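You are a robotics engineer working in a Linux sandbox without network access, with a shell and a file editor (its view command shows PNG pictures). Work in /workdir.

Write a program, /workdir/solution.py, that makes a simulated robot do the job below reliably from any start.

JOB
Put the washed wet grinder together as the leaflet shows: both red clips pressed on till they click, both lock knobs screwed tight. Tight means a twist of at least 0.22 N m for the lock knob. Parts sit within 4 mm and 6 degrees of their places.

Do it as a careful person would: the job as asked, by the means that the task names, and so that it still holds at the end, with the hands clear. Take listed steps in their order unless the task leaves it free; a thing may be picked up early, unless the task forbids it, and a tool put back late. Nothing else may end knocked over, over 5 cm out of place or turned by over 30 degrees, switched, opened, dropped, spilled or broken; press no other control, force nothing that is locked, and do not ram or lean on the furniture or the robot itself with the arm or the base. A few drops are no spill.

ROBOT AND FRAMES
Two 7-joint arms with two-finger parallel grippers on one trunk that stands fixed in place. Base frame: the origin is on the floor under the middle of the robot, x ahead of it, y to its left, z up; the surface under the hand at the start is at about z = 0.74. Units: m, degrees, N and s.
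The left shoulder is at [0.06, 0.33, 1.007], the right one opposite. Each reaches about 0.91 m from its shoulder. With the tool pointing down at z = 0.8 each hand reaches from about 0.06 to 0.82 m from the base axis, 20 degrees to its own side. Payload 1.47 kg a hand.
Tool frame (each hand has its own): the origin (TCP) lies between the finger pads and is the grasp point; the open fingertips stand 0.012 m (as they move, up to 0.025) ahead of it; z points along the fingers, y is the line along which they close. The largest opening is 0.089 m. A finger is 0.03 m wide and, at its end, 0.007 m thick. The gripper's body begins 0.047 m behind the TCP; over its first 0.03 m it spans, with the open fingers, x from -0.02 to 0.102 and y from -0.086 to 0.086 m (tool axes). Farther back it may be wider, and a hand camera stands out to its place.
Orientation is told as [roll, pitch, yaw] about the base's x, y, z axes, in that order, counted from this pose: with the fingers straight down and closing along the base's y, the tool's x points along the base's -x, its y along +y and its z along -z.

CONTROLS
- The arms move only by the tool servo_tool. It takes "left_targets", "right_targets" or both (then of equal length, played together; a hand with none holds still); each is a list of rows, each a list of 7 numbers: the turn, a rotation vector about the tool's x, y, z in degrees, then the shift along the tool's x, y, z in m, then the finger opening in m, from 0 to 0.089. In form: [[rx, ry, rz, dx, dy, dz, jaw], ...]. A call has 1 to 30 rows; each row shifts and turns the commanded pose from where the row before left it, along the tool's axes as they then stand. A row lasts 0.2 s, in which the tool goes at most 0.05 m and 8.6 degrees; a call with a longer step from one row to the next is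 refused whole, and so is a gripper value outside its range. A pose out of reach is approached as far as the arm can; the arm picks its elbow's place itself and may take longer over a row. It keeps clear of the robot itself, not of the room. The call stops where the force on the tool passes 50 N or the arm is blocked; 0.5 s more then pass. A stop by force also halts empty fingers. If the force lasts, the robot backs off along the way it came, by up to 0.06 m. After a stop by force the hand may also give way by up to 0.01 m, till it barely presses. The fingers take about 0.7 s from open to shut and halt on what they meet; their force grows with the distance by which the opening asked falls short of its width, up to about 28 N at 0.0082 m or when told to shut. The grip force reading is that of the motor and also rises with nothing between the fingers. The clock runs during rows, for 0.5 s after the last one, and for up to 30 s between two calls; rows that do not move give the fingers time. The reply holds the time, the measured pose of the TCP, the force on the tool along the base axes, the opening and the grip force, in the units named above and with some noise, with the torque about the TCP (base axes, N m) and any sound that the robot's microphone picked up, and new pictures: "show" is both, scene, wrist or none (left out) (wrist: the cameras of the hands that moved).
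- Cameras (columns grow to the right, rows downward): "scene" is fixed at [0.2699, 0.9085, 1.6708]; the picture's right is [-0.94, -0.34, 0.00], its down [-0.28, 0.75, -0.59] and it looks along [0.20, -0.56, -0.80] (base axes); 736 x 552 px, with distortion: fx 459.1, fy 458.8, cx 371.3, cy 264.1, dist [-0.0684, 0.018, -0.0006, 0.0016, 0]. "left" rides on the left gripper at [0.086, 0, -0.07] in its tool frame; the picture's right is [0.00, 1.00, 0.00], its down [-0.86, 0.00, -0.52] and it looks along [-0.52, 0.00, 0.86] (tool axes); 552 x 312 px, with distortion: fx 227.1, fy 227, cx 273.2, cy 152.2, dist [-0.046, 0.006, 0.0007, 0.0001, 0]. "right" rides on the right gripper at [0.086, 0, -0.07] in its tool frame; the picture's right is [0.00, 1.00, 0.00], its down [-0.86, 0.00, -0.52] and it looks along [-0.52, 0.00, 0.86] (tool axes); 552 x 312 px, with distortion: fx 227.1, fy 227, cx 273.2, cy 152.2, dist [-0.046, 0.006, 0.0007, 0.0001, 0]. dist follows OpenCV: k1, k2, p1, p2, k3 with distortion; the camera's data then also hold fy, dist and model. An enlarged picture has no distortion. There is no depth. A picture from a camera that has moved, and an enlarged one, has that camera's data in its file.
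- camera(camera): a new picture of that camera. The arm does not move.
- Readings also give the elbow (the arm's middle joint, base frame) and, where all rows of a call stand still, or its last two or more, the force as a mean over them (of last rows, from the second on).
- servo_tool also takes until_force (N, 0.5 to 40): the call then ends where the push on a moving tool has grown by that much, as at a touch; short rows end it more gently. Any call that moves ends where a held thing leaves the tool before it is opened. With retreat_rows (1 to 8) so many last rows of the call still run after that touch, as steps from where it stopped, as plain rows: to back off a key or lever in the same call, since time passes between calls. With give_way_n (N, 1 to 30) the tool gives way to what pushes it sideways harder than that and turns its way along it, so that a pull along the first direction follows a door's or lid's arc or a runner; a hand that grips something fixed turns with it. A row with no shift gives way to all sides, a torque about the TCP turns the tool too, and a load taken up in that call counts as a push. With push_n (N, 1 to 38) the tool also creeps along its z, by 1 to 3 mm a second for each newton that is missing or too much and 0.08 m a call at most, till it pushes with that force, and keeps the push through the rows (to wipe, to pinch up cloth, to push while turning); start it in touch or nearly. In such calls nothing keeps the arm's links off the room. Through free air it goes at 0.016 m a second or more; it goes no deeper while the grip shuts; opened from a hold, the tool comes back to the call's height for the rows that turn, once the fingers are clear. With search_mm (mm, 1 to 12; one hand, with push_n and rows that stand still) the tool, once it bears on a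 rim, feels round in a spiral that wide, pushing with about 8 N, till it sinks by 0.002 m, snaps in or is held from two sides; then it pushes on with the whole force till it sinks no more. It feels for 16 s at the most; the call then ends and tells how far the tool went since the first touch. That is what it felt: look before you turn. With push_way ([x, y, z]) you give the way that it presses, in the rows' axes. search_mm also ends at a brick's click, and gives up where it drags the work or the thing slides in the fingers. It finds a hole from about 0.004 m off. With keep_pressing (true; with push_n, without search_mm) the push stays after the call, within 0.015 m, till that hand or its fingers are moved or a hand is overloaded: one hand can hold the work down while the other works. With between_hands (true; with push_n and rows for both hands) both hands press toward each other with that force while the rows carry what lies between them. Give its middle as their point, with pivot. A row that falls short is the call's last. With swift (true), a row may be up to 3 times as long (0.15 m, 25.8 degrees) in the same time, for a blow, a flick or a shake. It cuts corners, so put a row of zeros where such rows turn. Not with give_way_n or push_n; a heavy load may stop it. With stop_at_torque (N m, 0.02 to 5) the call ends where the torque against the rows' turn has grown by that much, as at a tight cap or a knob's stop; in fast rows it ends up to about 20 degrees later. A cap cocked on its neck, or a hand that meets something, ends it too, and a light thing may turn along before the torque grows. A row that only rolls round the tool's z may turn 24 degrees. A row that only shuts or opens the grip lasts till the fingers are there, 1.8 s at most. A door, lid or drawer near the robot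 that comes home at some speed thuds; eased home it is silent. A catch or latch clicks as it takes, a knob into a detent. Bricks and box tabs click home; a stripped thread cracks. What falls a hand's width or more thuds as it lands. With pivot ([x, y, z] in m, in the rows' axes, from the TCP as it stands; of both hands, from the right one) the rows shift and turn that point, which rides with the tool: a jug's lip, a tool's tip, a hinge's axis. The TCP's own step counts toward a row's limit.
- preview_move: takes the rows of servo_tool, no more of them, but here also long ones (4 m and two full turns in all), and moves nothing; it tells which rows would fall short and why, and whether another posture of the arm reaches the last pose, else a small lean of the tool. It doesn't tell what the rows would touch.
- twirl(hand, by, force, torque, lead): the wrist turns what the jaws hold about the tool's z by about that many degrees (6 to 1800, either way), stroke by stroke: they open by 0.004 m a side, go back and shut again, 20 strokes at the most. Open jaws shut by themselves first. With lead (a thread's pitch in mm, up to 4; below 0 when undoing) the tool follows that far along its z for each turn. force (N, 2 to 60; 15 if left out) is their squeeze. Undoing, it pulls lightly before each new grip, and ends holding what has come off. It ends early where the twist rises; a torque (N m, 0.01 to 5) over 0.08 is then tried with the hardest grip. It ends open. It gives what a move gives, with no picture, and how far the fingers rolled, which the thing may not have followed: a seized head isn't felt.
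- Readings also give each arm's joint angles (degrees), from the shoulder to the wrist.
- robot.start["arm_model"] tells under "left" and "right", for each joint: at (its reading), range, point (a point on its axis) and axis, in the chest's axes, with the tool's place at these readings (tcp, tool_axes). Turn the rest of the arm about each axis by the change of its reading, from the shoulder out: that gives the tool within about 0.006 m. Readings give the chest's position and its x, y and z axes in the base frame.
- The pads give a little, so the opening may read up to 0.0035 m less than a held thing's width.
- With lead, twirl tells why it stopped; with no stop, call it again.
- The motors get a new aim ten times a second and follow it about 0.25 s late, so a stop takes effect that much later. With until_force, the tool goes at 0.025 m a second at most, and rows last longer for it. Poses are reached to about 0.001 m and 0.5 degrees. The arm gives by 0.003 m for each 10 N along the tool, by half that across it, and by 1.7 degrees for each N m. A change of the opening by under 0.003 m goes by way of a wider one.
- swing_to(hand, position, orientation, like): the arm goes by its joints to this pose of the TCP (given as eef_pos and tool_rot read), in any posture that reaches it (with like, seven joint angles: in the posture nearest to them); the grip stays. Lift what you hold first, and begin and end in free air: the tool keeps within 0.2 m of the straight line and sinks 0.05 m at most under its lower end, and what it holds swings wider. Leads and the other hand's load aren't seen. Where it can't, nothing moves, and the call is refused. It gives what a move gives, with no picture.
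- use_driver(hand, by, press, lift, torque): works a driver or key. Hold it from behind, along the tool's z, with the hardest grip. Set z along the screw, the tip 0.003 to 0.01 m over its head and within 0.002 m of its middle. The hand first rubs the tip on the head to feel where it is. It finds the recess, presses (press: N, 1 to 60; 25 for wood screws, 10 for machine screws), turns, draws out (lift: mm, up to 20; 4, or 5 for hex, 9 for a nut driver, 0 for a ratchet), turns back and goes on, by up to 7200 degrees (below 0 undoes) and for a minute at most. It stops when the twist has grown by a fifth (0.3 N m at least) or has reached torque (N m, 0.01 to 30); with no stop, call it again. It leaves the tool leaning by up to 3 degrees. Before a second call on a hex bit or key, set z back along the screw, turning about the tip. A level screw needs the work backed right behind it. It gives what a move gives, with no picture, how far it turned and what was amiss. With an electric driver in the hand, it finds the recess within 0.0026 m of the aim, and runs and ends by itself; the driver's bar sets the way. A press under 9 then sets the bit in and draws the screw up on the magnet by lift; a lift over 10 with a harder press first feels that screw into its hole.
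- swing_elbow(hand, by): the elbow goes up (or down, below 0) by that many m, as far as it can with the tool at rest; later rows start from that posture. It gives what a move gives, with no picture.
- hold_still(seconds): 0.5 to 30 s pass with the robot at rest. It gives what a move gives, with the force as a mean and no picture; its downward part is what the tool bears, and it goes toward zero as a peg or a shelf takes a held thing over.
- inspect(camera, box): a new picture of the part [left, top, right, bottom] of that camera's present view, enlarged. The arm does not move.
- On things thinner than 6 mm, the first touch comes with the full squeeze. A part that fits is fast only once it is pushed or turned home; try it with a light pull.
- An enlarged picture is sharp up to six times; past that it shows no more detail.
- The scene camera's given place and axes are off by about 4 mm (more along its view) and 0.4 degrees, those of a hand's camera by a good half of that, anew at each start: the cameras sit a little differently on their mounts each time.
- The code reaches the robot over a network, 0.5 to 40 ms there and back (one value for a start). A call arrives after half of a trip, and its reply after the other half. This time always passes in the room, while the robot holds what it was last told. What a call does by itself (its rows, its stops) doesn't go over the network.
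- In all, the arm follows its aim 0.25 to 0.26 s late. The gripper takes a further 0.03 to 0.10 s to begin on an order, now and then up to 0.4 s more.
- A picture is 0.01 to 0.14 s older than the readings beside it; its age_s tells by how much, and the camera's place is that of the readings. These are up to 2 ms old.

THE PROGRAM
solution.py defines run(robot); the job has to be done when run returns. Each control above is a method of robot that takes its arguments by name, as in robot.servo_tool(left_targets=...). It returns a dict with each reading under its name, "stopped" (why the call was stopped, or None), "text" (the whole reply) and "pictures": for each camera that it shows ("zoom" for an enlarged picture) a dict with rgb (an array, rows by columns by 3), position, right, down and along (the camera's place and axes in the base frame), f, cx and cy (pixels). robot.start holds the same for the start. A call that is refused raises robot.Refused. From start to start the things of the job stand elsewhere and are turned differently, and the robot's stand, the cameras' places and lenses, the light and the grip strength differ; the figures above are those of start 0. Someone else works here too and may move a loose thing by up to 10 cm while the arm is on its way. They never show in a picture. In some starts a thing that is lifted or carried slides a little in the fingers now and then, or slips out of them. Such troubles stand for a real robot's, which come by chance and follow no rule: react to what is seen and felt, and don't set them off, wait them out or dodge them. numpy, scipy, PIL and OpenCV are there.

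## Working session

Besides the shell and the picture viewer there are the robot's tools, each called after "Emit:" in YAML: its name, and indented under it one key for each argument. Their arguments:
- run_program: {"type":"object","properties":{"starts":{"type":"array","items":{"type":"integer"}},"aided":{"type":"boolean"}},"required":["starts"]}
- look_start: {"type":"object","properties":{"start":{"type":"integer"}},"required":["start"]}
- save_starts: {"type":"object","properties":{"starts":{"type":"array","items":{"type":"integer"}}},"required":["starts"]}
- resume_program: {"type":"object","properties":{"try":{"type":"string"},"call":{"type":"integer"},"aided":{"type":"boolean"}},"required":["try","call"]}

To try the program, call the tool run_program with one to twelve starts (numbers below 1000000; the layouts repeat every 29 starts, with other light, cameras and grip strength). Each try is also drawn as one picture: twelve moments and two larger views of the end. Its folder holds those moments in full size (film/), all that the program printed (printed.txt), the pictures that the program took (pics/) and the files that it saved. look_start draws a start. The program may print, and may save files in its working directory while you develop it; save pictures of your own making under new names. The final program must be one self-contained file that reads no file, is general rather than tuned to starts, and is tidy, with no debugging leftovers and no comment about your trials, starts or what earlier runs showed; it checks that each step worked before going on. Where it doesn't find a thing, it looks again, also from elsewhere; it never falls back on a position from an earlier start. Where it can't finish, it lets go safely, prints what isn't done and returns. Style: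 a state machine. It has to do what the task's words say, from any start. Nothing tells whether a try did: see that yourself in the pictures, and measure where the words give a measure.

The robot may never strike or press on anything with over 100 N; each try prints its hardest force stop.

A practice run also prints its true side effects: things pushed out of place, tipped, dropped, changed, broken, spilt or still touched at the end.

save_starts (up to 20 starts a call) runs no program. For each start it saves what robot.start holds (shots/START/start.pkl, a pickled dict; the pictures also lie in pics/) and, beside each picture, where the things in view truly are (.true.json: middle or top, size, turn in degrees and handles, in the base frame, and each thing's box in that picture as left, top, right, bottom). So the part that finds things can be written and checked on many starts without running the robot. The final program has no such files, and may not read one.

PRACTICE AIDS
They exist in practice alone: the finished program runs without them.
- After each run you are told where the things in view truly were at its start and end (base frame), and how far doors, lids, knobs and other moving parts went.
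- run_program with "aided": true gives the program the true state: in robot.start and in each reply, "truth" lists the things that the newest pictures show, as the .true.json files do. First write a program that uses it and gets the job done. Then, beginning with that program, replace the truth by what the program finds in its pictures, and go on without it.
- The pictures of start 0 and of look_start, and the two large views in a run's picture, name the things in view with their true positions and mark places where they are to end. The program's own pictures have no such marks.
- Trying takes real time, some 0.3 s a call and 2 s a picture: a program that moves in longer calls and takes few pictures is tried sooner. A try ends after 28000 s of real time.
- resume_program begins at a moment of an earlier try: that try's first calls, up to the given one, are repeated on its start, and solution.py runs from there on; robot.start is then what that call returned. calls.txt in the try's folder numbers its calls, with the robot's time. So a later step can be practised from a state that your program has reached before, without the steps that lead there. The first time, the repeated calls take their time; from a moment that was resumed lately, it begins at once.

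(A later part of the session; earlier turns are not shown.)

Emit:
run_program:
  starts: [15,16,17,18,19,20,21]

```text
start 15: the program ran to its end; ended at 1755 s after 1074 calls; force stops 0; side effects: none; picture: runs/030_start15/film.png
truly, at the start (base frame, m): black coupler middle [0.293, 0.287, 0.748], turned 90.0 degrees; grinder drum middle [0.315, 0.49, 0.795], turned -87.0 degrees; white bush middle [0.319, -0.058, 0.746], turned -27.0 degrees; roller cradle middle [0.291, -0.183, 0.799], turned -89.0 degrees; roller stone middle [0.438, -0.08, 0.768], turned -92.0 degrees; green wiper middle [0.264, 0.661, 0.762], turned 70.0 degrees; roller stone middle [0.421, -0.175, 0.768], turned -18.0 degrees; green wiper middle [0.48, 0.718, 0.762], turned 40.0 degrees; drum lid middle [0.563, 0.481, 0.752], turned -88.0 degrees; lock arm middle [0.647, -0.143, 0.746], turned -114.0 degrees; red clip middle [0.221, 0.18, 0.749], turned -168.0 degrees; red clip middle [0.28, 0.104, 0.749], turned 69.0 degrees; lock knob middle [0.322, -0.344, 0.751], turned -19.0 degrees; lock knob middle [0.494, -0.297, 0.751], turned -159.0 degrees; grinder base middle [0.45, 0.184, 0.864], turned -90.0 degrees
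truly, at the end (base frame, m): grinder drum middle [0.45, 0.231, 0.882], turned -101.0 degrees; roller cradle middle [0.45, 0.231, 0.919], turned -89.0 degrees; roller stone middle [0.451, 0.182, 0.882], turned 90.0 degrees; green wiper middle [0.379, 0.234, 0.89], turned 91.0 degrees; roller stone middle [0.45, 0.279, 0.882], turned -90.0 degrees; green wiper middle [0.521, 0.227, 0.89], turned -89.0 degrees; drum lid middle [0.45, 0.231, 0.942], turned -89.0 degrees; lock arm middle [0.45, 0.142, 0.969], turned -90.0 degrees; red clip middle [0.451, 0.151, 0.922], turned -89.0 degrees; lock knob middle [0.483, 0.058, 0.986], turned -43.0 degrees; lock knob middle [0.417, 0.058, 0.986], turned 137.0 degrees
carry: stopped in row 16 (right hand): the held thing left the tool; the commanded pose is now the measured one
The grinder is put together.
open seats 0 calls 1074 real 2680 cpu 171

start 16: the program ran to its end; ended at 1637 s after 1011 calls; force stops 0; side effects: none; picture: runs/030_start16/film.png
truly, at the start (base frame, m): black coupler middle [0.291, 0.337, 0.748], turned -94.0 degrees; grinder drum middle [0.323, 0.509, 0.795], turned -102.0 degrees; white bush middle [0.22, 0.098, 0.746], turned -83.0 degrees; roller cradle middle [0.376, -0.141, 0.799], turned -88.0 degrees; roller stone middle [0.695, -0.008, 0.768], turned 104.0 degrees; green wiper middle [0.34, 0.687, 0.762], turned 62.0 degrees; roller stone middle [0.31, -0.384, 0.768], turned -159.0 degrees; green wiper middle [0.548, 0.73, 0.762], turned 95.0 degrees; drum lid middle [0.574, 0.478, 0.752], turned -90.0 degrees; lock arm middle [0.654, -0.247, 0.746], turned -147.0 degrees; red clip middle [0.253, -0.021, 0.749], turned -97.0 degrees; red clip middle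 [0.244, 0.241, 0.749], turned -142.0 degrees; lock knob middle [0.537, -0.06, 0.751], turned -60.0 degrees; lock knob middle [0.407, -0.361, 0.751], turned -68.0 degrees; grinder base middle [0.45, 0.184, 0.864], turned -90.0 degrees
truly, at the end (base frame, m): grinder drum middle [0.449, 0.231, 0.882], turned -102.0 degrees; roller cradle middle [0.449, 0.23, 0.919], turned -90.0 degrees; roller stone middle [0.45, 0.279, 0.882], turned -90.0 degrees; green wiper middle [0.521, 0.226, 0.89], turned -90.0 degrees; roller stone middle [0.449, 0.181, 0.882], turned -90.0 degrees; green wiper middle [0.377, 0.235, 0.89], turned 90.0 degrees; drum lid middle [0.449, 0.231, 0.942], turned -46.0 degrees; lock arm middle [0.45, 0.142, 0.969], turned -90.0 degrees; red clip middle [0.45, 0.309, 0.922], turned -90.0 degrees; red clip middle [0.449, 0.151, 0.922], turned -90.0 degrees; lock knob middle [0.417, 0.058, 0.986], turned -41.0 degrees; lock knob middle [0.483, 0.058, 0.986], turned 152.0 degrees
carry: stopped in row 9 (left hand): the held thing left the tool; the commanded pose is now the measured one
lift: stopped in row 4 (left hand): the held thing left the tool; the commanded pose is now the measured one
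carry: stopped in row 12 (right hand): the held thing left the tool; the commanded pose is now the measured one
set_down: stopped in row 10 (left hand): the held thing left the tool; the commanded pose is now the measured one
The grinder is put together.
open seats 0 calls 1011 real 2488 cpu 95

start 17: the program ran to its end; ended at 1141 s after 699 calls; force stops 0; side effects: none; picture: runs/030_start17/film.png
truly, at the start (base frame, m): black coupler middle [0.287, 0.235, 0.748], turned -10.0 degrees; grinder drum middle [0.334, 0.478, 0.795], turned -104.0 degrees; white bush middle [0.236, 0.003, 0.746], turned -69.0 degrees; roller cradle middle [0.327, -0.199, 0.799], turned -177.0 degrees; roller stone middle [0.651, -0.063, 0.768], turned 178.0 degrees; roller stone middle [0.566, -0.414, 0.768], turned -170.0 degrees; green wiper middle [0.508, 0.658, 0.762], turned 13.0 degrees; drum lid middle [0.591, 0.382, 0.752], turned 85.0 degrees; lock arm middle [0.621, -0.233, 0.746], turned -64.0 degrees; red clip middle [0.245, 0.105, 0.749], turned -44.0 degrees; red clip middle [0.304, -0.043, 0.749], turned -79.0 degrees; lock knob middle [0.317, -0.352, 0.751], turned -108.0 degrees; lock knob middle [0.385, -0.47, 0.751], turned -2.0 degrees; grinder base middle [0.45, 0.084, 0.864], turned -90.0 degrees
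truly, at the end (base frame, m): grinder drum middle [0.451, 0.13, 0.882], turned -107.0 degrees; roller cradle middle [0.452, 0.13, 0.919], turned 92.0 degrees; roller stone middle [0.449, 0.178, 0.882], turned 93.0 degrees; green wiper middle [0.38, 0.13, 0.89], turned 93.0 degrees; roller stone middle [0.454, 0.08, 0.882], turned -87.0 degrees; green wiper middle [0.523, 0.128, 0.89], turned -88.0 degrees; drum lid middle [0.452, 0.13, 0.942], turned 86.0 degrees; lock arm middle [0.451, 0.042, 0.969], turned -91.0 degrees; red clip middle [0.455, 0.051, 0.922], turned -87.0 degrees; red clip middle [0.448, 0.209, 0.922], turned -87.0 degrees; lock knob middle [0.483, -0.042, 0.986], turned -134.0 degrees; lock knob middle [0.417, -0.042, 0.986], turned -27.0 degrees
carry: stopped in row 9 (left hand): the held thing left the tool; the commanded pose is now the measured one
The grinder is put together.
open seats 0 calls 699 real 1855 cpu 56

start 18: the program ran to its end; ended at 2122 s after 1552 calls; force stops 0; side effects: none; picture: runs/030_start18/film.png
truly, at the start (base frame, m): black coupler middle [0.278, 0.23, 0.748], turned -84.0 degrees; grinder drum middle [0.331, 0.444, 0.795], turned -90.0 degrees; white bush middle [0.386, -0.075, 0.746], turned 145.0 degrees; roller cradle middle [0.32, -0.204, 0.799], turned -93.0 degrees; roller stone middle [0.652, 0.06, 0.768], turned 26.0 degrees; green wiper middle [0.493, 0.709, 0.762], turned -16.0 degrees; roller stone middle [0.465, -0.416, 0.768], turned 17.0 degrees; green wiper middle [0.304, 0.586, 0.762], turned 176.0 degrees; drum lid middle [0.582, 0.474, 0.752], turned -94.0 degrees; lock arm middle [0.553, -0.171, 0.746], turned -106.0 degrees; red clip middle [0.281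, 0.128, 0.749], turned -172.0 degrees; red clip middle [0.219, -0.047, 0.749], turned -94.0 degrees; lock knob middle [0.297, -0.384, 0.751], turned 61.0 degrees; lock knob middle [0.472, -0.34, 0.751], turned 155.0 degrees; grinder base middle [0.45, 0.134, 0.864], turned -90.0 degrees
truly, at the end (base frame, m): grinder drum middle [0.45, 0.18, 0.882], turned -29.0 degrees; roller cradle middle [0.45, 0.18, 0.919], turned -89.0 degrees; roller stone middle [0.451, 0.132, 0.882], turned 90.0 degrees; green wiper middle [0.521, 0.178, 0.89], turned -89.0 degrees; roller stone middle [0.449, 0.229, 0.882], turned 90.0 degrees; drum lid middle [0.582, 0.474, 0.752], turned -94.0 degrees; red clip middle [0.448, 0.259, 0.922], turned -88.0 degrees; lock knob middle [0.297, -0.384, 0.751], turned 61.0 degrees; lock knob middle [0.472, -0.34, 0.751], turned 155.0 degrees
lift: stopped in row 4 (right hand): the held thing left the tool; the commanded pose is now the measured one
carry: stopped in row 10 (left hand): the held thing left the tool; the commanded pose is now the measured one
carry: there is no way to carry the roller stone
verify: the green wiper doesn't sit right
choose: the green wiper wasn't found
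choose: the green wiper wasn't found
choose: the green wiper wasn't found
choose: the green wiper wasn't found
choose: the green wiper wasn't found
choose: the green wiper wasn't found
open seats 5 calls 1552 real 2893 cpu 369

start 19: the program ran to its end; ended at 1180 s after 708 calls; force stops 0; side effects: none; picture: runs/030_start19/film.png
truly, at the start (base frame, m): black coupler middle [0.278, 0.147, 0.748], turned -168.0 degrees; grinder drum middle [0.32, 0.479, 0.795], turned -85.0 degrees; white bush middle [0.282, 0.086, 0.746], turned 78.0 degrees; roller cradle middle [0.281, -0.128, 0.799], turned -79.0 degrees; roller stone middle [0.559, -0.254, 0.768], turned 60.0 degrees; green wiper middle [0.293, 0.644, 0.762], turned -134.0 degrees; roller stone middle [0.417, -0.082, 0.768], turned -78.0 degrees; green wiper middle [0.527, 0.714, 0.762], turned -50.0 degrees; drum lid middle [0.587, 0.552, 0.752], turned -86.0 degrees; lock arm middle [0.58, -0.129, 0.746], turned -4.0 degrees; red clip middle [0.271, 0.043, 0.749], turned -115.0 degrees; red clip middle [0.292, 0.26, 0.749], turned 129.0 degrees; lock knob middle [0.388, -0.306, 0.751], turned 49.0 degrees; lock knob middle [0.233, -0.279, 0.751], turned 41.0 degrees; grinder base middle [0.45, 0.184, 0.864], turned -90.0 degrees
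truly, at the end (base frame, m): black coupler middle [0.451, 0.229, 0.833], turned -90.0 degrees; grinder drum middle [0.451, 0.23, 0.882], turned -103.0 degrees; white bush middle [0.451, 0.23, 0.86], turned 142.0 degrees; roller cradle middle [0.451, 0.23, 0.919], turned -90.0 degrees; roller stone middle [0.452, 0.181, 0.882], turned 90.0 degrees; roller stone middle [0.452, 0.279, 0.882], turned -90.0 degrees; green wiper middle [0.523, 0.225, 0.89], turned -90.0 degrees; drum lid middle [0.452, 0.23, 0.942], turned -87.0 degrees; lock arm middle [0.45, 0.142, 0.969], turned -90.0 degrees; lock knob middle [0.483, 0.058, 0.986], turned 33.0 degrees; lock knob middle [0.417, 0.058, 0.986], turned 132.0 degrees
The grinder is put together.
open seats 0 calls 708 real 1809 cpu 47

start 20: the program ran to its end; ended at 1119 s after 693 calls; force stops 0; side effects: none; picture: runs/030_start20/film.png
truly, at the start (base frame, m): black coupler middle [0.3, 0.269, 0.748], turned -154.0 degrees; grinder drum middle [0.383, 0.446, 0.795], turned -100.0 degrees; white bush middle [0.368, -0.127, 0.746], turned 21.0 degrees; roller cradle middle [0.414, -0.283, 0.799], turned 106.0 degrees; roller stone middle [0.561, -0.405, 0.768], turned -146.0 degrees; green wiper middle [0.547, 0.57, 0.762], turned 38.0 degrees; roller stone middle [0.294, -0.482, 0.768], turned 80.0 degrees; green wiper middle [0.518, 0.642, 0.762], turned -73.0 degrees; drum lid middle [0.634, 0.401, 0.752], turned -82.0 degrees; lock arm middle [0.58, -0.234, 0.746], turned -90.0 degrees; red clip middle [0.342, 0.17, 0.749], turned -180.0 degrees; red clip middle [0.287, 0.045, 0.749], turned 38.0 degrees; lock knob middle [0.405, -0.467, 0.751], turned -71.0 degrees; lock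 knob middle [0.74, -0.131, 0.751], turned 27.0 degrees; grinder base middle [0.5, 0.084, 0.864], turned -90.0 degrees
truly, at the end (base frame, m): black coupler middle [0.501, 0.129, 0.833], turned 180.0 degrees; grinder drum middle [0.501, 0.129, 0.882], turned -105.0 degrees; roller cradle middle [0.501, 0.13, 0.919], turned 90.0 degrees; roller stone middle [0.501, 0.08, 0.882], turned -90.0 degrees; green wiper middle [0.429, 0.133, 0.89], turned 90.0 degrees; roller stone middle [0.501, 0.178, 0.882], turned 90.0 degrees; green wiper middle [0.573, 0.125, 0.89], turned -90.0 degrees; drum lid middle [0.501, 0.129, 0.942], turned -84.0 degrees; lock arm middle [0.5, 0.042, 0.969], turned -90.0 degrees; red clip middle [0.501, 0.209, 0.922], turned -89.0 degrees; red clip middle [0.501, 0.051, 0.922], turned 90.0 degrees; lock knob middle [0.467, -0.042, 0.986], turned -87.0 degrees; lock knob middle [0.533, -0.042, 0.986], turned 4.0 degrees
The grinder is put together.
open seats 0 calls 693 real 1784 cpu 70

start 21: the program ran to its end; ended at 1300 s after 797 calls; force stops 0; side effects: none; picture: runs/030_start21/film.png
truly, at the start (base frame, m): black coupler middle [0.326, 0.383, 0.748], turned -79.0 degrees; grinder drum middle [0.382, 0.544, 0.795], turned -93.0 degrees; white bush middle [0.358, 0.203, 0.746], turned 137.0 degrees; roller cradle middle [0.415, -0.232, 0.799], turned 179.0 degrees; roller stone middle [0.467, -0.044, 0.768], turned -29.0 degrees; green wiper middle [0.434, 0.711, 0.762], turned -87.0 degrees; roller stone middle [0.695, 0.159, 0.768], turned 82.0 degrees; green wiper middle [0.416, 0.807, 0.762], turned -71.0 degrees; drum lid middle [0.622, 0.5, 0.752], turned -90.0 degrees; lock arm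 middle [0.689, -0.091, 0.746], turned -89.0 degrees; red clip middle [0.316, 0.057, 0.749], turned 18.0 degrees; red clip middle [0.305, -0.082, 0.749], turned -51.0 degrees; lock knob middle [0.592, -0.234, 0.751], turned 131.0 degrees; lock knob middle [0.562, -0.069, 0.751], turned -20.0 degrees; grinder base middle [0.5, 0.184, 0.864], turned -90.0 degrees
truly, at the end (base frame, m): grinder drum middle [0.499, 0.23, 0.882], turned -91.0 degrees; roller cradle middle [0.499, 0.23, 0.919], turned -91.0 degrees; roller stone middle [0.499, 0.279, 0.882], turned -91.0 degrees; green wiper middle [0.57, 0.224, 0.89], turned -92.0 degrees; roller stone middle [0.497, 0.181, 0.882], turned 89.0 degrees; green wiper middle [0.428, 0.235, 0.89], turned 89.0 degrees; drum lid middle [0.499, 0.229, 0.942], turned -89.0 degrees; lock arm middle [0.499, 0.142, 0.969], turned -90.0 degrees; red clip middle [0.5, 0.309, 0.922], turned 89.0 degrees; red clip middle [0.497, 0.151, 0.922], turned -91.0 degrees; lock knob middle [0.467, 0.058, 0.986], turned 111.0 degrees; lock knob middle [0.533, 0.058, 0.986], turned -42.0 degrees
take: the fingers missed the white bush
carry: stopped in row 10 (left hand): the held thing left the tool; the commanded pose is now the measured one
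The grinder is put together.
open seats 0 calls 797 real 2076 cpu 89
```

```bash
cd /workdir; ls; ls runs | tail -20; ls runs/030_start18; cat runs/030_start18/printed.txt | cut -c1-250 | tail -60; wc -l src/*
```

```text
dev
pics
runs
shots
solution.py
src
src_old1
src_old2
src_old3
src_old4
src_old5
src_old6
src_old7
start0
027_start59
027_start60
027_start61
027_start62
027_start63
027_start64
027_start65
027_start66
029_start0
029_start2
029_start4
029_start59
029_start72
030_start15
030_start16
030_start17
030_start18
030_start19
030_start20
030_start21
calls.txt
film
film.png
log.txt
pics
printed.txt
solution.py
z.pkl
lift: stopped in row 4 (right hand): the held thing left the tool; the commanded pose is now the measured one
carry: stopped in row 10 (left hand): the held thing left the tool; the commanded pose is now the measured one
carry: there is no way to carry the roller stone
verify: the green wiper doesn't sit right
choose: the green wiper wasn't found
choose: the green wiper wasn't found
choose: the green wiper wasn't found
choose: the green wiper wasn't found
choose: the green wiper wasn't found
choose: the green wiper wasn't found
open seats 5 calls 1552 real 2893 cpu 369
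   194 src/a_geom.py
   261 src/b_parts.py
   390 src/c_vision.py
   316 src/d_arm.py
   527 src/e_bench.py
    30 src/f_steps.py
   334 src/g_eyes.py
   460 src/h_job.py
     4 src/z_main.py
  2516 total
```

```bash
cd /workdir; cat src/h_job.py
```

```text
# ---------------------------------------------------------------- the job

LOOKOUTS = ((0.32, 0.2), (0.32, 0.6), (0.64, 0.6), (0.64, 0.15), (0.64, -0.15), (0.32, -0.22))
CLOSER_LOOKOUTS = tuple(itertools.product((0.28, 0.5, 0.72), (-0.32, -0.05, 0.2, 0.45, 0.72)))
PROBES = np.array([(0, 0, 0), (-1, 0, 0), (1, 0, 0), (0, 1, 0), (0, -1, 0), (-2, 0, 0)]) * MM
PATIENCE = 30
SEATED = 2 * MM
TIGHT = 0.31
LEAD = 1.25


class Job:
    """The state machine: each state is a method that returns the next one.

    `move` is the move in hand; it ends in `seat`, at `spot` on that seat's support, or else on the worktop."""

    def __init__(self, robot):
        self.rig = Rig(robot)
        self.bench = Bench(self.rig)
        self.eyes = Eyes(self.bench)
        self.planner = Planner(self.bench)
        self.move = self.seat = self.spot = self.suspect = None
        self.views = []
        self.effort = self.searches = self.tries = 0

    @property
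    def open_seats(self):
        return [seat for seat in SEATS if all(thing.seat is not seat for thing in self.bench.things)]

    def run(self):
        state = self.survey
        while state:
            state = self.attempt(state)

    def attempt(self, state):
        try:
            return state()
        except (Setback, ValueError, IndexError, cv2.error) as setback:
            print(f"{state.__name__}: {setback}")
            self.effort += 2
            return self.recover if self.effort <= PATIENCE else self.give_up

    # finding the parts

    def survey(self):
        self.eyes.find_leaflet()
        for place in LOOKOUTS:
            hand = self.eyes.look_out(np.r_[place, TABLE], 0.45, (180, 90, 270))
            if hand:
                view = hand.picture()
                self.eyes.place_leaflet(view)
                self.eyes.scan(hand, view)
        return self.search if self.bench.missing() else self.calibrate

    def search(self):
        """Look again, first at the place where something went amiss, then from other places, till nothing is missing."""
        spins = np.roll([180, 90, 270, 30], self.searches)
        self.searches += 1
        places = list(CLOSER_LOOKOUTS)
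        doubtful = self.eyes.dropped or next((thing for thing in self.bench.loose() if thing.score <= CLEAR), None)
        if self.suspect is None and doubtful:
            self.suspect = doubtful.middle[:2]
        if self.suspect is not None:
            places = [self.suspect] + sorted(places, key=lambda place: np.linalg.norm(self.suspect - place))
        self.suspect = None
        for count, place in enumerate(places):
            hand = self.eyes.look_out(np.r_[place, TABLE], 0.38, spins)
            if hand:
                view = hand.picture()
                if not count:
                    self.eyes.recheck(hand, view)
                self.eyes.scan(hand, view)
                if not self.bench.missing():
                    return self.choose
        self.eyes.mirages = []
        return self.choose

    def calibrate(self):
        for hand in self.rig.hands:
            if not hand.calibrated:
                self.eyes.calibrate(hand)
        if not any(hand.calibrated for hand in self.rig.hands):
            self.bench.things.remove(self.bench.one(BASE))
            raise Setback("the base couldn't be measured")
        self.eyes.refit()
        self.bench.note_places()
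        return self.choose

    def examine(self):
        """See how a part lies that may have fallen; it may even have dropped into its seat."""
        thing = next(thing for thing in self.bench.loose(self.open_seats[0].kind) if thing.upset)
        thing.upset, views = False, self.eyes.view_round(thing)
        if views and not self.eyes.tell_rest(thing, views):
            self.forget(thing)
            return self.search
        for seat in self.open_seats:
            if seat.kind is thing.kind and seat.kind not in (CLIP, KNOB):
                place = self.place_in(seat, thing.frame)
                if sits(seat.kind, thing.frame, place):
                    self.note_fitted(thing, seat, place, thing.frame)
        return self.choose

    def review(self):
        """A part didn't go on: see whether the machine is still as it was."""
        self.bench.one(BASE).upset, views = False, self.eyes.view_machine()
        if views:
            self.eyes.find_machine(views)
        return self.choose

    def choose(self):
        """Plan the next move: a fallen part is stood up, an upright one goes to its seat."""
        self.move = self.seat = None
        self.effort += 1
        if not self.open_seats:
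            return self.finish
        if self.effort > PATIENCE:
            return self.give_up
        kind = self.open_seats[0].kind
        loose = self.bench.loose(kind)
        if not loose or not self.bench.all(BASE):
            raise Setback(f"the {(BASE if loose else kind).name} wasn't found")
        if not any(hand.calibrated for hand in self.rig.hands):
            return self.calibrate
        if self.bench.one(BASE).upset:
            return self.review
        if any(thing.upset for thing in loose):
            return self.examine
        fallen = [thing for thing in loose if lean(thing.frame) > FALLEN]
        first = (fallen or loose)[0]
        self.move = (self.planner.righting(first) if fallen else self.way_to_seat(loose)) or self.planner.clearing(first)
        if self.move is None:
            self.suspect = first.middle[:2]
            raise Setback(f"no way was found to grip the {kind.name}")
        self.move.thing.frame, self.tries = self.move.origin, 0
        return self.approach

    def way_to_seat(self, loose):
        """The move that takes one of the parts to a seat or, where that is hard, to a spot from which it is easier."""
        seats = [seat for seat in self.open_seats if seat.kind is loose[0].kind]
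        support = self.bench.one(seats[0].support).frame
        fitters = {hand: cost for hand, cost in zip(self.rig.hands, (0.0, 1.5)) if hand.calibrated}
        targets = [frame for seat in seats for frame in alike(seat.kind, support @ seat.frame)]
        move = direct = cheapest(self.planner.fitting(fitters, thing, seats[0], targets) for thing in loose)
        if direct is None or direct.cost > DEAR:
            move = cheapest([direct] + [self.planner.staging(fitters, thing, seats[0], targets) for thing in loose])
        if move and move is direct:
            self.spot = inverse(support) @ move.target
            self.seat = min(seats, key=lambda seat: distance(seat.frame, self.spot))
        return move

    # taking a part

    def approach(self):
        """Come over the part in two stages, measuring it at each."""
        move, hand, thing = self.move, self.move.hand, self.move.thing
        clear = move.grip.depth + 0.012
        self.bench.make_way(hand)
        hand.set_jaw(min(hand.jaw, move.opening))
        if not self.bench.travel(hand, hand.above(thing.frame @ move.grip.frame, clear + 0.06)):
            raise Setback(f"there is no way to the {thing.kind.name}")
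        hand.set_jaw(move.opening)
        for nearer in (False, True):
            if nearer:
                hand.go([raised(thing.frame @ move.grip.frame, clear)], 0.005, until_force=7)
                hand.wait()
            if not self.eyes.relocate(hand, thing):
                self.forget(thing)
                return self.search
            if distance(thing.frame, move.origin) > 0.006 or angle_between(thing.frame, move.origin) > 8:
                return self.choose
        return self.take

    def take(self):
        move, hand, thing = self.move, self.move.hand, self.move.thing
        goal = thing.frame @ move.grip.frame
        self.eyes.all_upright = False
        hand.go([raised(goal, hand.tool[2, 3] - goal[2, 3] - 0.003), goal], 0.004, until_force=7)
        hand.set_jaw(0)
        if not self.holds():
            raise Setback(f"the fingers missed the {thing.kind.name}")
        self.eyes.measure_grip(hand, thing, move.grip)
        hand.load, move.origin = thing, thing.frame
        if not self.bench.missing():
            self.eyes.dropped, self.eyes.mirages = None, []
        return self.lift

    def lift(self):
        hand, thing = self.move.hand, self.move.thing
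        if thing.kind is DRUM:
            hand.go([self.holding(tipped(thing.frame, angle)) for angle in np.linspace(0, HANGING, 18)[1:]], 0.008, 2.5)
        hand.go([raised(hand.command, 0.025)], 0.008)
        return self.carry

    def holds(self):
        """Whether the fingers stand as far apart as the part is wide; a fallen one may turn between them."""
        width = self.move.grip.width
        least = width / 3 if lean(self.move.origin) > FALLEN else width - 0.0045
        return least < self.move.hand.width < width + 0.003

    def check_hold(self):
        if not self.holds():
            raise Setback(f"the {self.move.thing.kind.name} is no longer in the fingers")

    def holding(self, frame):
        """The tool's pose at which the held part is at that pose."""
        return frame @ inverse(self.move.thing.in_hand)

    @property
    def landing(self):
        """The tool's pose at which the held part comes to rest."""
        target = self.move.target
        return self.holding(tipped(on_foot(target), HANGING) if self.move.thing.kind is DRUM else target)

    @property
    def entry(self):
        return self.seat.entry if self.seat else 0.0

    @property
    def shortfall(self):
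        """How far the held part is above the place that it can be pushed to."""
        return self.move.hand.tool[2, 3] - self.landing[2, 3] - (self.seat.thread if self.seat else 0.0)

    # putting it in place

    def carry(self):
        """Take the part over its place, stopping where the camera can still see the seat under it."""
        hand = self.move.hand
        if not any(self.bench.travel(hand, hand.above(self.landing, self.entry + HOVER + more)) for more in (0.045, 0.0)):
            raise Setback(f"there is no way to carry the {hand.load.kind.name}")
        self.check_hold()
        if not self.seat and hand.load.kind is not DRUM:
            return self.set_down
        self.eyes.measure_slide(hand)
        if self.seat:
            self.views = self.eyes.view_support(hand, self.bench.one(self.seat.support), self.move.target)
        hand.go([hand.above(self.landing, self.entry + HOVER)], 0.005, until_force=7)
        return self.align

    def set_down(self):
        """Lower the part till it meets the worktop."""
        hand = self.move.hand
        if not hand.feel([raised(self.landing, HOVER)], 0.005, 6):
            hand.feel([raised(self.landing, -0.013)], 0.003, 6)
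        return self.release

    def align(self):
        """Measure the part and its support with the same camera, so that the camera's errors cancel."""
        move, hand = self.move, self.move.hand
        self.eyes.measure_slide(hand)
        if self.seat:
            support = self.bench.one(self.seat.support)
            self.views = self.views + self.eyes.view_support(hand, support, move.target)
            move.target = self.eyes.measure_support(hand, support, self.views) @ self.spot
        self.views = []
        self.check_hold()
        return self.insert

    def insert(self):
        """Lower the part till it touches; each further try aims a little to another side."""
        hand, self.rig.sounds = self.move.hand, []
        goal = shift(*apply(turn("z", heading(self.landing)), PROBES[self.tries])) @ self.landing
        for rise in (0.014, 0.009, 0.004):
            hand.go([raised(goal, self.entry + rise)], 0.005, until_force=7)
        if not hand.feel([raised(goal, -0.013)], 0.002, 4 if hand.load.kind is DRUM else 6) and not self.clicked():
            raise Setback(f"the {hand.load.kind.name} met nothing at its place")
        hand.wait()
        return self.settle

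    def settle(self):
        """Go on by the kind of part, and by how far down it has got."""
        kind = self.move.thing.kind
        self.check_hold()
        if kind is DRUM:
            return self.roll_down
        if kind is CLIP:
            return self.click
        if self.shortfall > SEATED:
            return self.ease
        return self.screw if kind is KNOB else self.release

    def ease(self):
        """The part has stopped short: see whether it slid in the fingers, else let it find its way in under a push."""
        hand = self.move.hand
        for options in ({}, {"give_way_n": 2}, {"search_mm": 4}):
            if options:
                hand.press_down(8, 10, **options)
            self.eyes.measure_slide(hand)
            if self.shortfall <= SEATED:
                return self.settle
        return self.retry

    def retry(self):
        """Lift the part off, to measure and try again."""
        hand = self.move.hand
        if self.tries + 1 == len(PROBES):
            raise Setback(f"the {hand.load.kind.name} doesn't go on")
        self.tries += 1
        hand.go([raised(hand.tool, max(0.0, self.entry - self.shortfall) + 0.012)], 0.005, until_force=15)
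        return self.carry

    def roll_down(self):
        hand, target = self.move.hand, self.move.target
        if self.shortfall > 0.005:
            raise Setback("the drum met something above its place")
        last = 3.2 if on_foot(target) is not target else 0.0
        hand.go([self.holding(tipped(on_foot(target), angle)) for angle in np.linspace(HANGING, last, 18)], 0.006, 2)
        hand.go([self.holding(target)], 0.003, 1)
        return self.release

    def click(self):
        """Press the clip on till it is heard to take."""
        hand = self.move.hand
        if not self.clicked():
            hand.feel([raised(hand.tool, -0.008)], 0.001, 9)
        return self.release if self.clicked() else self.retry

    def clicked(self):
        return self.move.thing.kind is CLIP and any("snap" in sound or "click" in sound for sound in self.rig.sounds)

    def screw(self):
        """Turn the knob down its stud till it is tight on the lock arm."""
        hand = self.move.hand
        tight = any("rose to the torque" in hand.use("twirl", by=1800, force=15, torque=TIGHT, lead=LEAD)["text"]
                    for _ in range(6))
        if tight and self.shortfall + self.seat.thread < 0.005:
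            hand.jaw = hand.width
            return self.release
        for _ in range(3):
            hand.use("twirl", by=-900, force=15, lead=-LEAD)
        hand.set_jaw(0)
        return self.retry

    def release(self):
        move, hand, thing = self.move, self.move.hand, self.move.thing
        thing.frame = nearest_alike(thing.kind, hand.tool @ thing.in_hand, move.target)
        hand.set_jaw(move.grip.width + RELEASE)
        hand.load = None
        self.withdraw(hand, move.grip.depth + 0.01)
        return self.verify if self.seat else self.check_spot

    def withdraw(self, hand, clear):
        """Lift the hand off the part, and on to where the camera has it all in view."""
        start = hand.tool
        if hand.follow([raised(start, clear)], 0.005, until_force=10) not in (None, SHORT):
            raise Setback("the hand is caught")
        hand.follow([hand.above(start, clear + 0.03)], 0.02)

    def check_spot(self):
        """See how a part stands that has been put down on the worktop."""
        move, thing = self.move, self.move.thing
        thing.frame, thing.upset = move.target, lean(move.origin) > FALLEN
        if thing.upset or self.eyes.relocate(move.hand, thing):
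            return self.choose
        self.forget(thing)
        return self.search

    def verify(self):
        """See that the part is in its seat. If it doesn't show there, it is looked for on the worktop."""
        move, hand, thing, kind = self.move, self.move.hand, self.move.thing, self.seat.kind
        place = self.place_in(self.seat, move.target)
        seen = self.eyes.measure_fitted(hand, thing)
        for spin in (180, 90, 270):
            if not sits(kind, seen, place) and self.eyes.look_from(hand, thing.middle, 0.2, spin):
                again = self.eyes.measure_fitted(hand, thing)
                seen = seen if again is None else again
        if seen is not None and not sits(kind, seen, place):
            thing.frame = seen
            raise Setback(f"the {kind.name} doesn't sit right")
        self.note_fitted(thing, self.seat, place, seen)
        return self.search if seen is None else self.choose

    def place_in(self, seat, like):
        """The pose of a part in the seat, turned most nearly as `like`."""
        support = self.bench.one(seat.support).frame
        return nearest_alike(seat.kind, support @ seat.frame, like if seat.kind.period else support)

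    def note_fitted(self, thing, seat, place, seen):
        twist = heading(inverse(place) @ seen) if seat.kind is CRADLE and seen is not None else 0.0
        thing.frame, thing.score = place @ turn("z", twist), CLEAR if seen is None else 1.0
        thing.support, thing.seat = self.bench.one(seat.support), seat
        self.planner.failed, self.effort = [], 0

    # when something goes wrong

    def forget(self, thing):
        self.bench.things.remove(thing)
        self.suspect, dropped = thing.middle[:2], self.eyes.dropped
        if dropped and dropped.kind is thing.kind and thing.sighting:
            self.suspect = dropped.middle[:2]
            self.eyes.mirages.append(thing)

    def recover(self):
        """Get clear and look again. What is still held is put back or, where that has failed too, put down."""
        move = self.move
        if move is None:
            return self.search
        hand, thing = move.hand, move.thing
        self.planner.failed.append((hand, move.origin @ move.grip.frame))
        hand.wait(3)
        if hand.load and self.holds() and move.target is not move.origin:
            hand.follow([raised(hand.tool, 0.03)], 0.005, until_force=15)
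            self.bench.one(BASE).upset = bool(self.seat)
            move.target, self.seat, self.tries = move.origin, None, 0
            return self.carry
        self.move, self.suspect, thing.upset = None, thing.middle[:2], len(thing.kind.rests) > 1
        after = self.note_drop(hand, move) if hand.load else self.search
        self.let_go(hand, move)
        return after

    def note_drop(self, hand, move):
        """A part that fell over its seat is looked for there first; gives the state to go on with."""
        thing = move.thing
        thing.frame = hand.tool @ thing.in_hand
        self.bench.things.remove(thing)
        self.eyes.dropped, self.eyes.mirages, self.suspect = thing, [], thing.middle[:2]
        if not self.seat or np.linalg.norm((thing.frame - move.target)[:2, 3]) > 0.04:
            return self.search
        supposed = Thing(thing.kind, raised(move.target, self.entry / 2), 0.0)
        supposed.upset = True
        self.bench.things.append(supposed)
        return self.examine

    def let_go(self, hand, move):
        """Lower whatever is in the fingers till it rests, open them and lift them clear."""
        if hand.load and hand.width > 1.5 * MM:
            hand.follow([raised(hand.tool, TABLE - hand.tool[2, 3])], 0.004, until_force=6)
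        hand.load = None
        hand.set_jaw(max(hand.jaw, move.grip.width + RELEASE))
        self.withdraw(hand, move.grip.depth + 0.01)

    def give_up(self):
        if self.move:
            with contextlib.suppress(Setback):
                self.let_go(self.move.hand, self.move)
        return self.finish

    def finish(self):
        for hand in self.rig.hands:
            with contextlib.suppress(Setback):
                self.bench.travel(hand, hand.park)
        undone = [seat.kind.name for seat in self.open_seats]
        unseen = [thing.kind.name for thing in self.bench.things if thing.seat and thing.score <= CLEAR]
        print("Not done: " + ", ".join(undone) if undone else "The grinder is put together.")
        if unseen:
            print("Felt to go home but not seen there: " + ", ".join(unseen))
        return None


def sits(kind, frame, place):
    """Whether a part seen at `frame` is in its place; the cradle is free to turn on its bush.

    A clip has clicked and a knob has come tight by now, so it is enough that they show."""
    if frame is None or kind in (CLIP, KNOB):
        return frame is not None
    off = inverse(place) @ nearest_alike(kind, frame, place)
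    x, y, z = apply(off, kind.middle) - kind.middle
    slant = math.degrees(math.asin(abs(off[2, 0]))) if kind is STONE else lean(off)
    return math.hypot(x, y) < 0.0055 and abs(z) < 0.0035 and slant < 6 and abs(heading(off)) < (20 if kind is CRADLE else 8)
```

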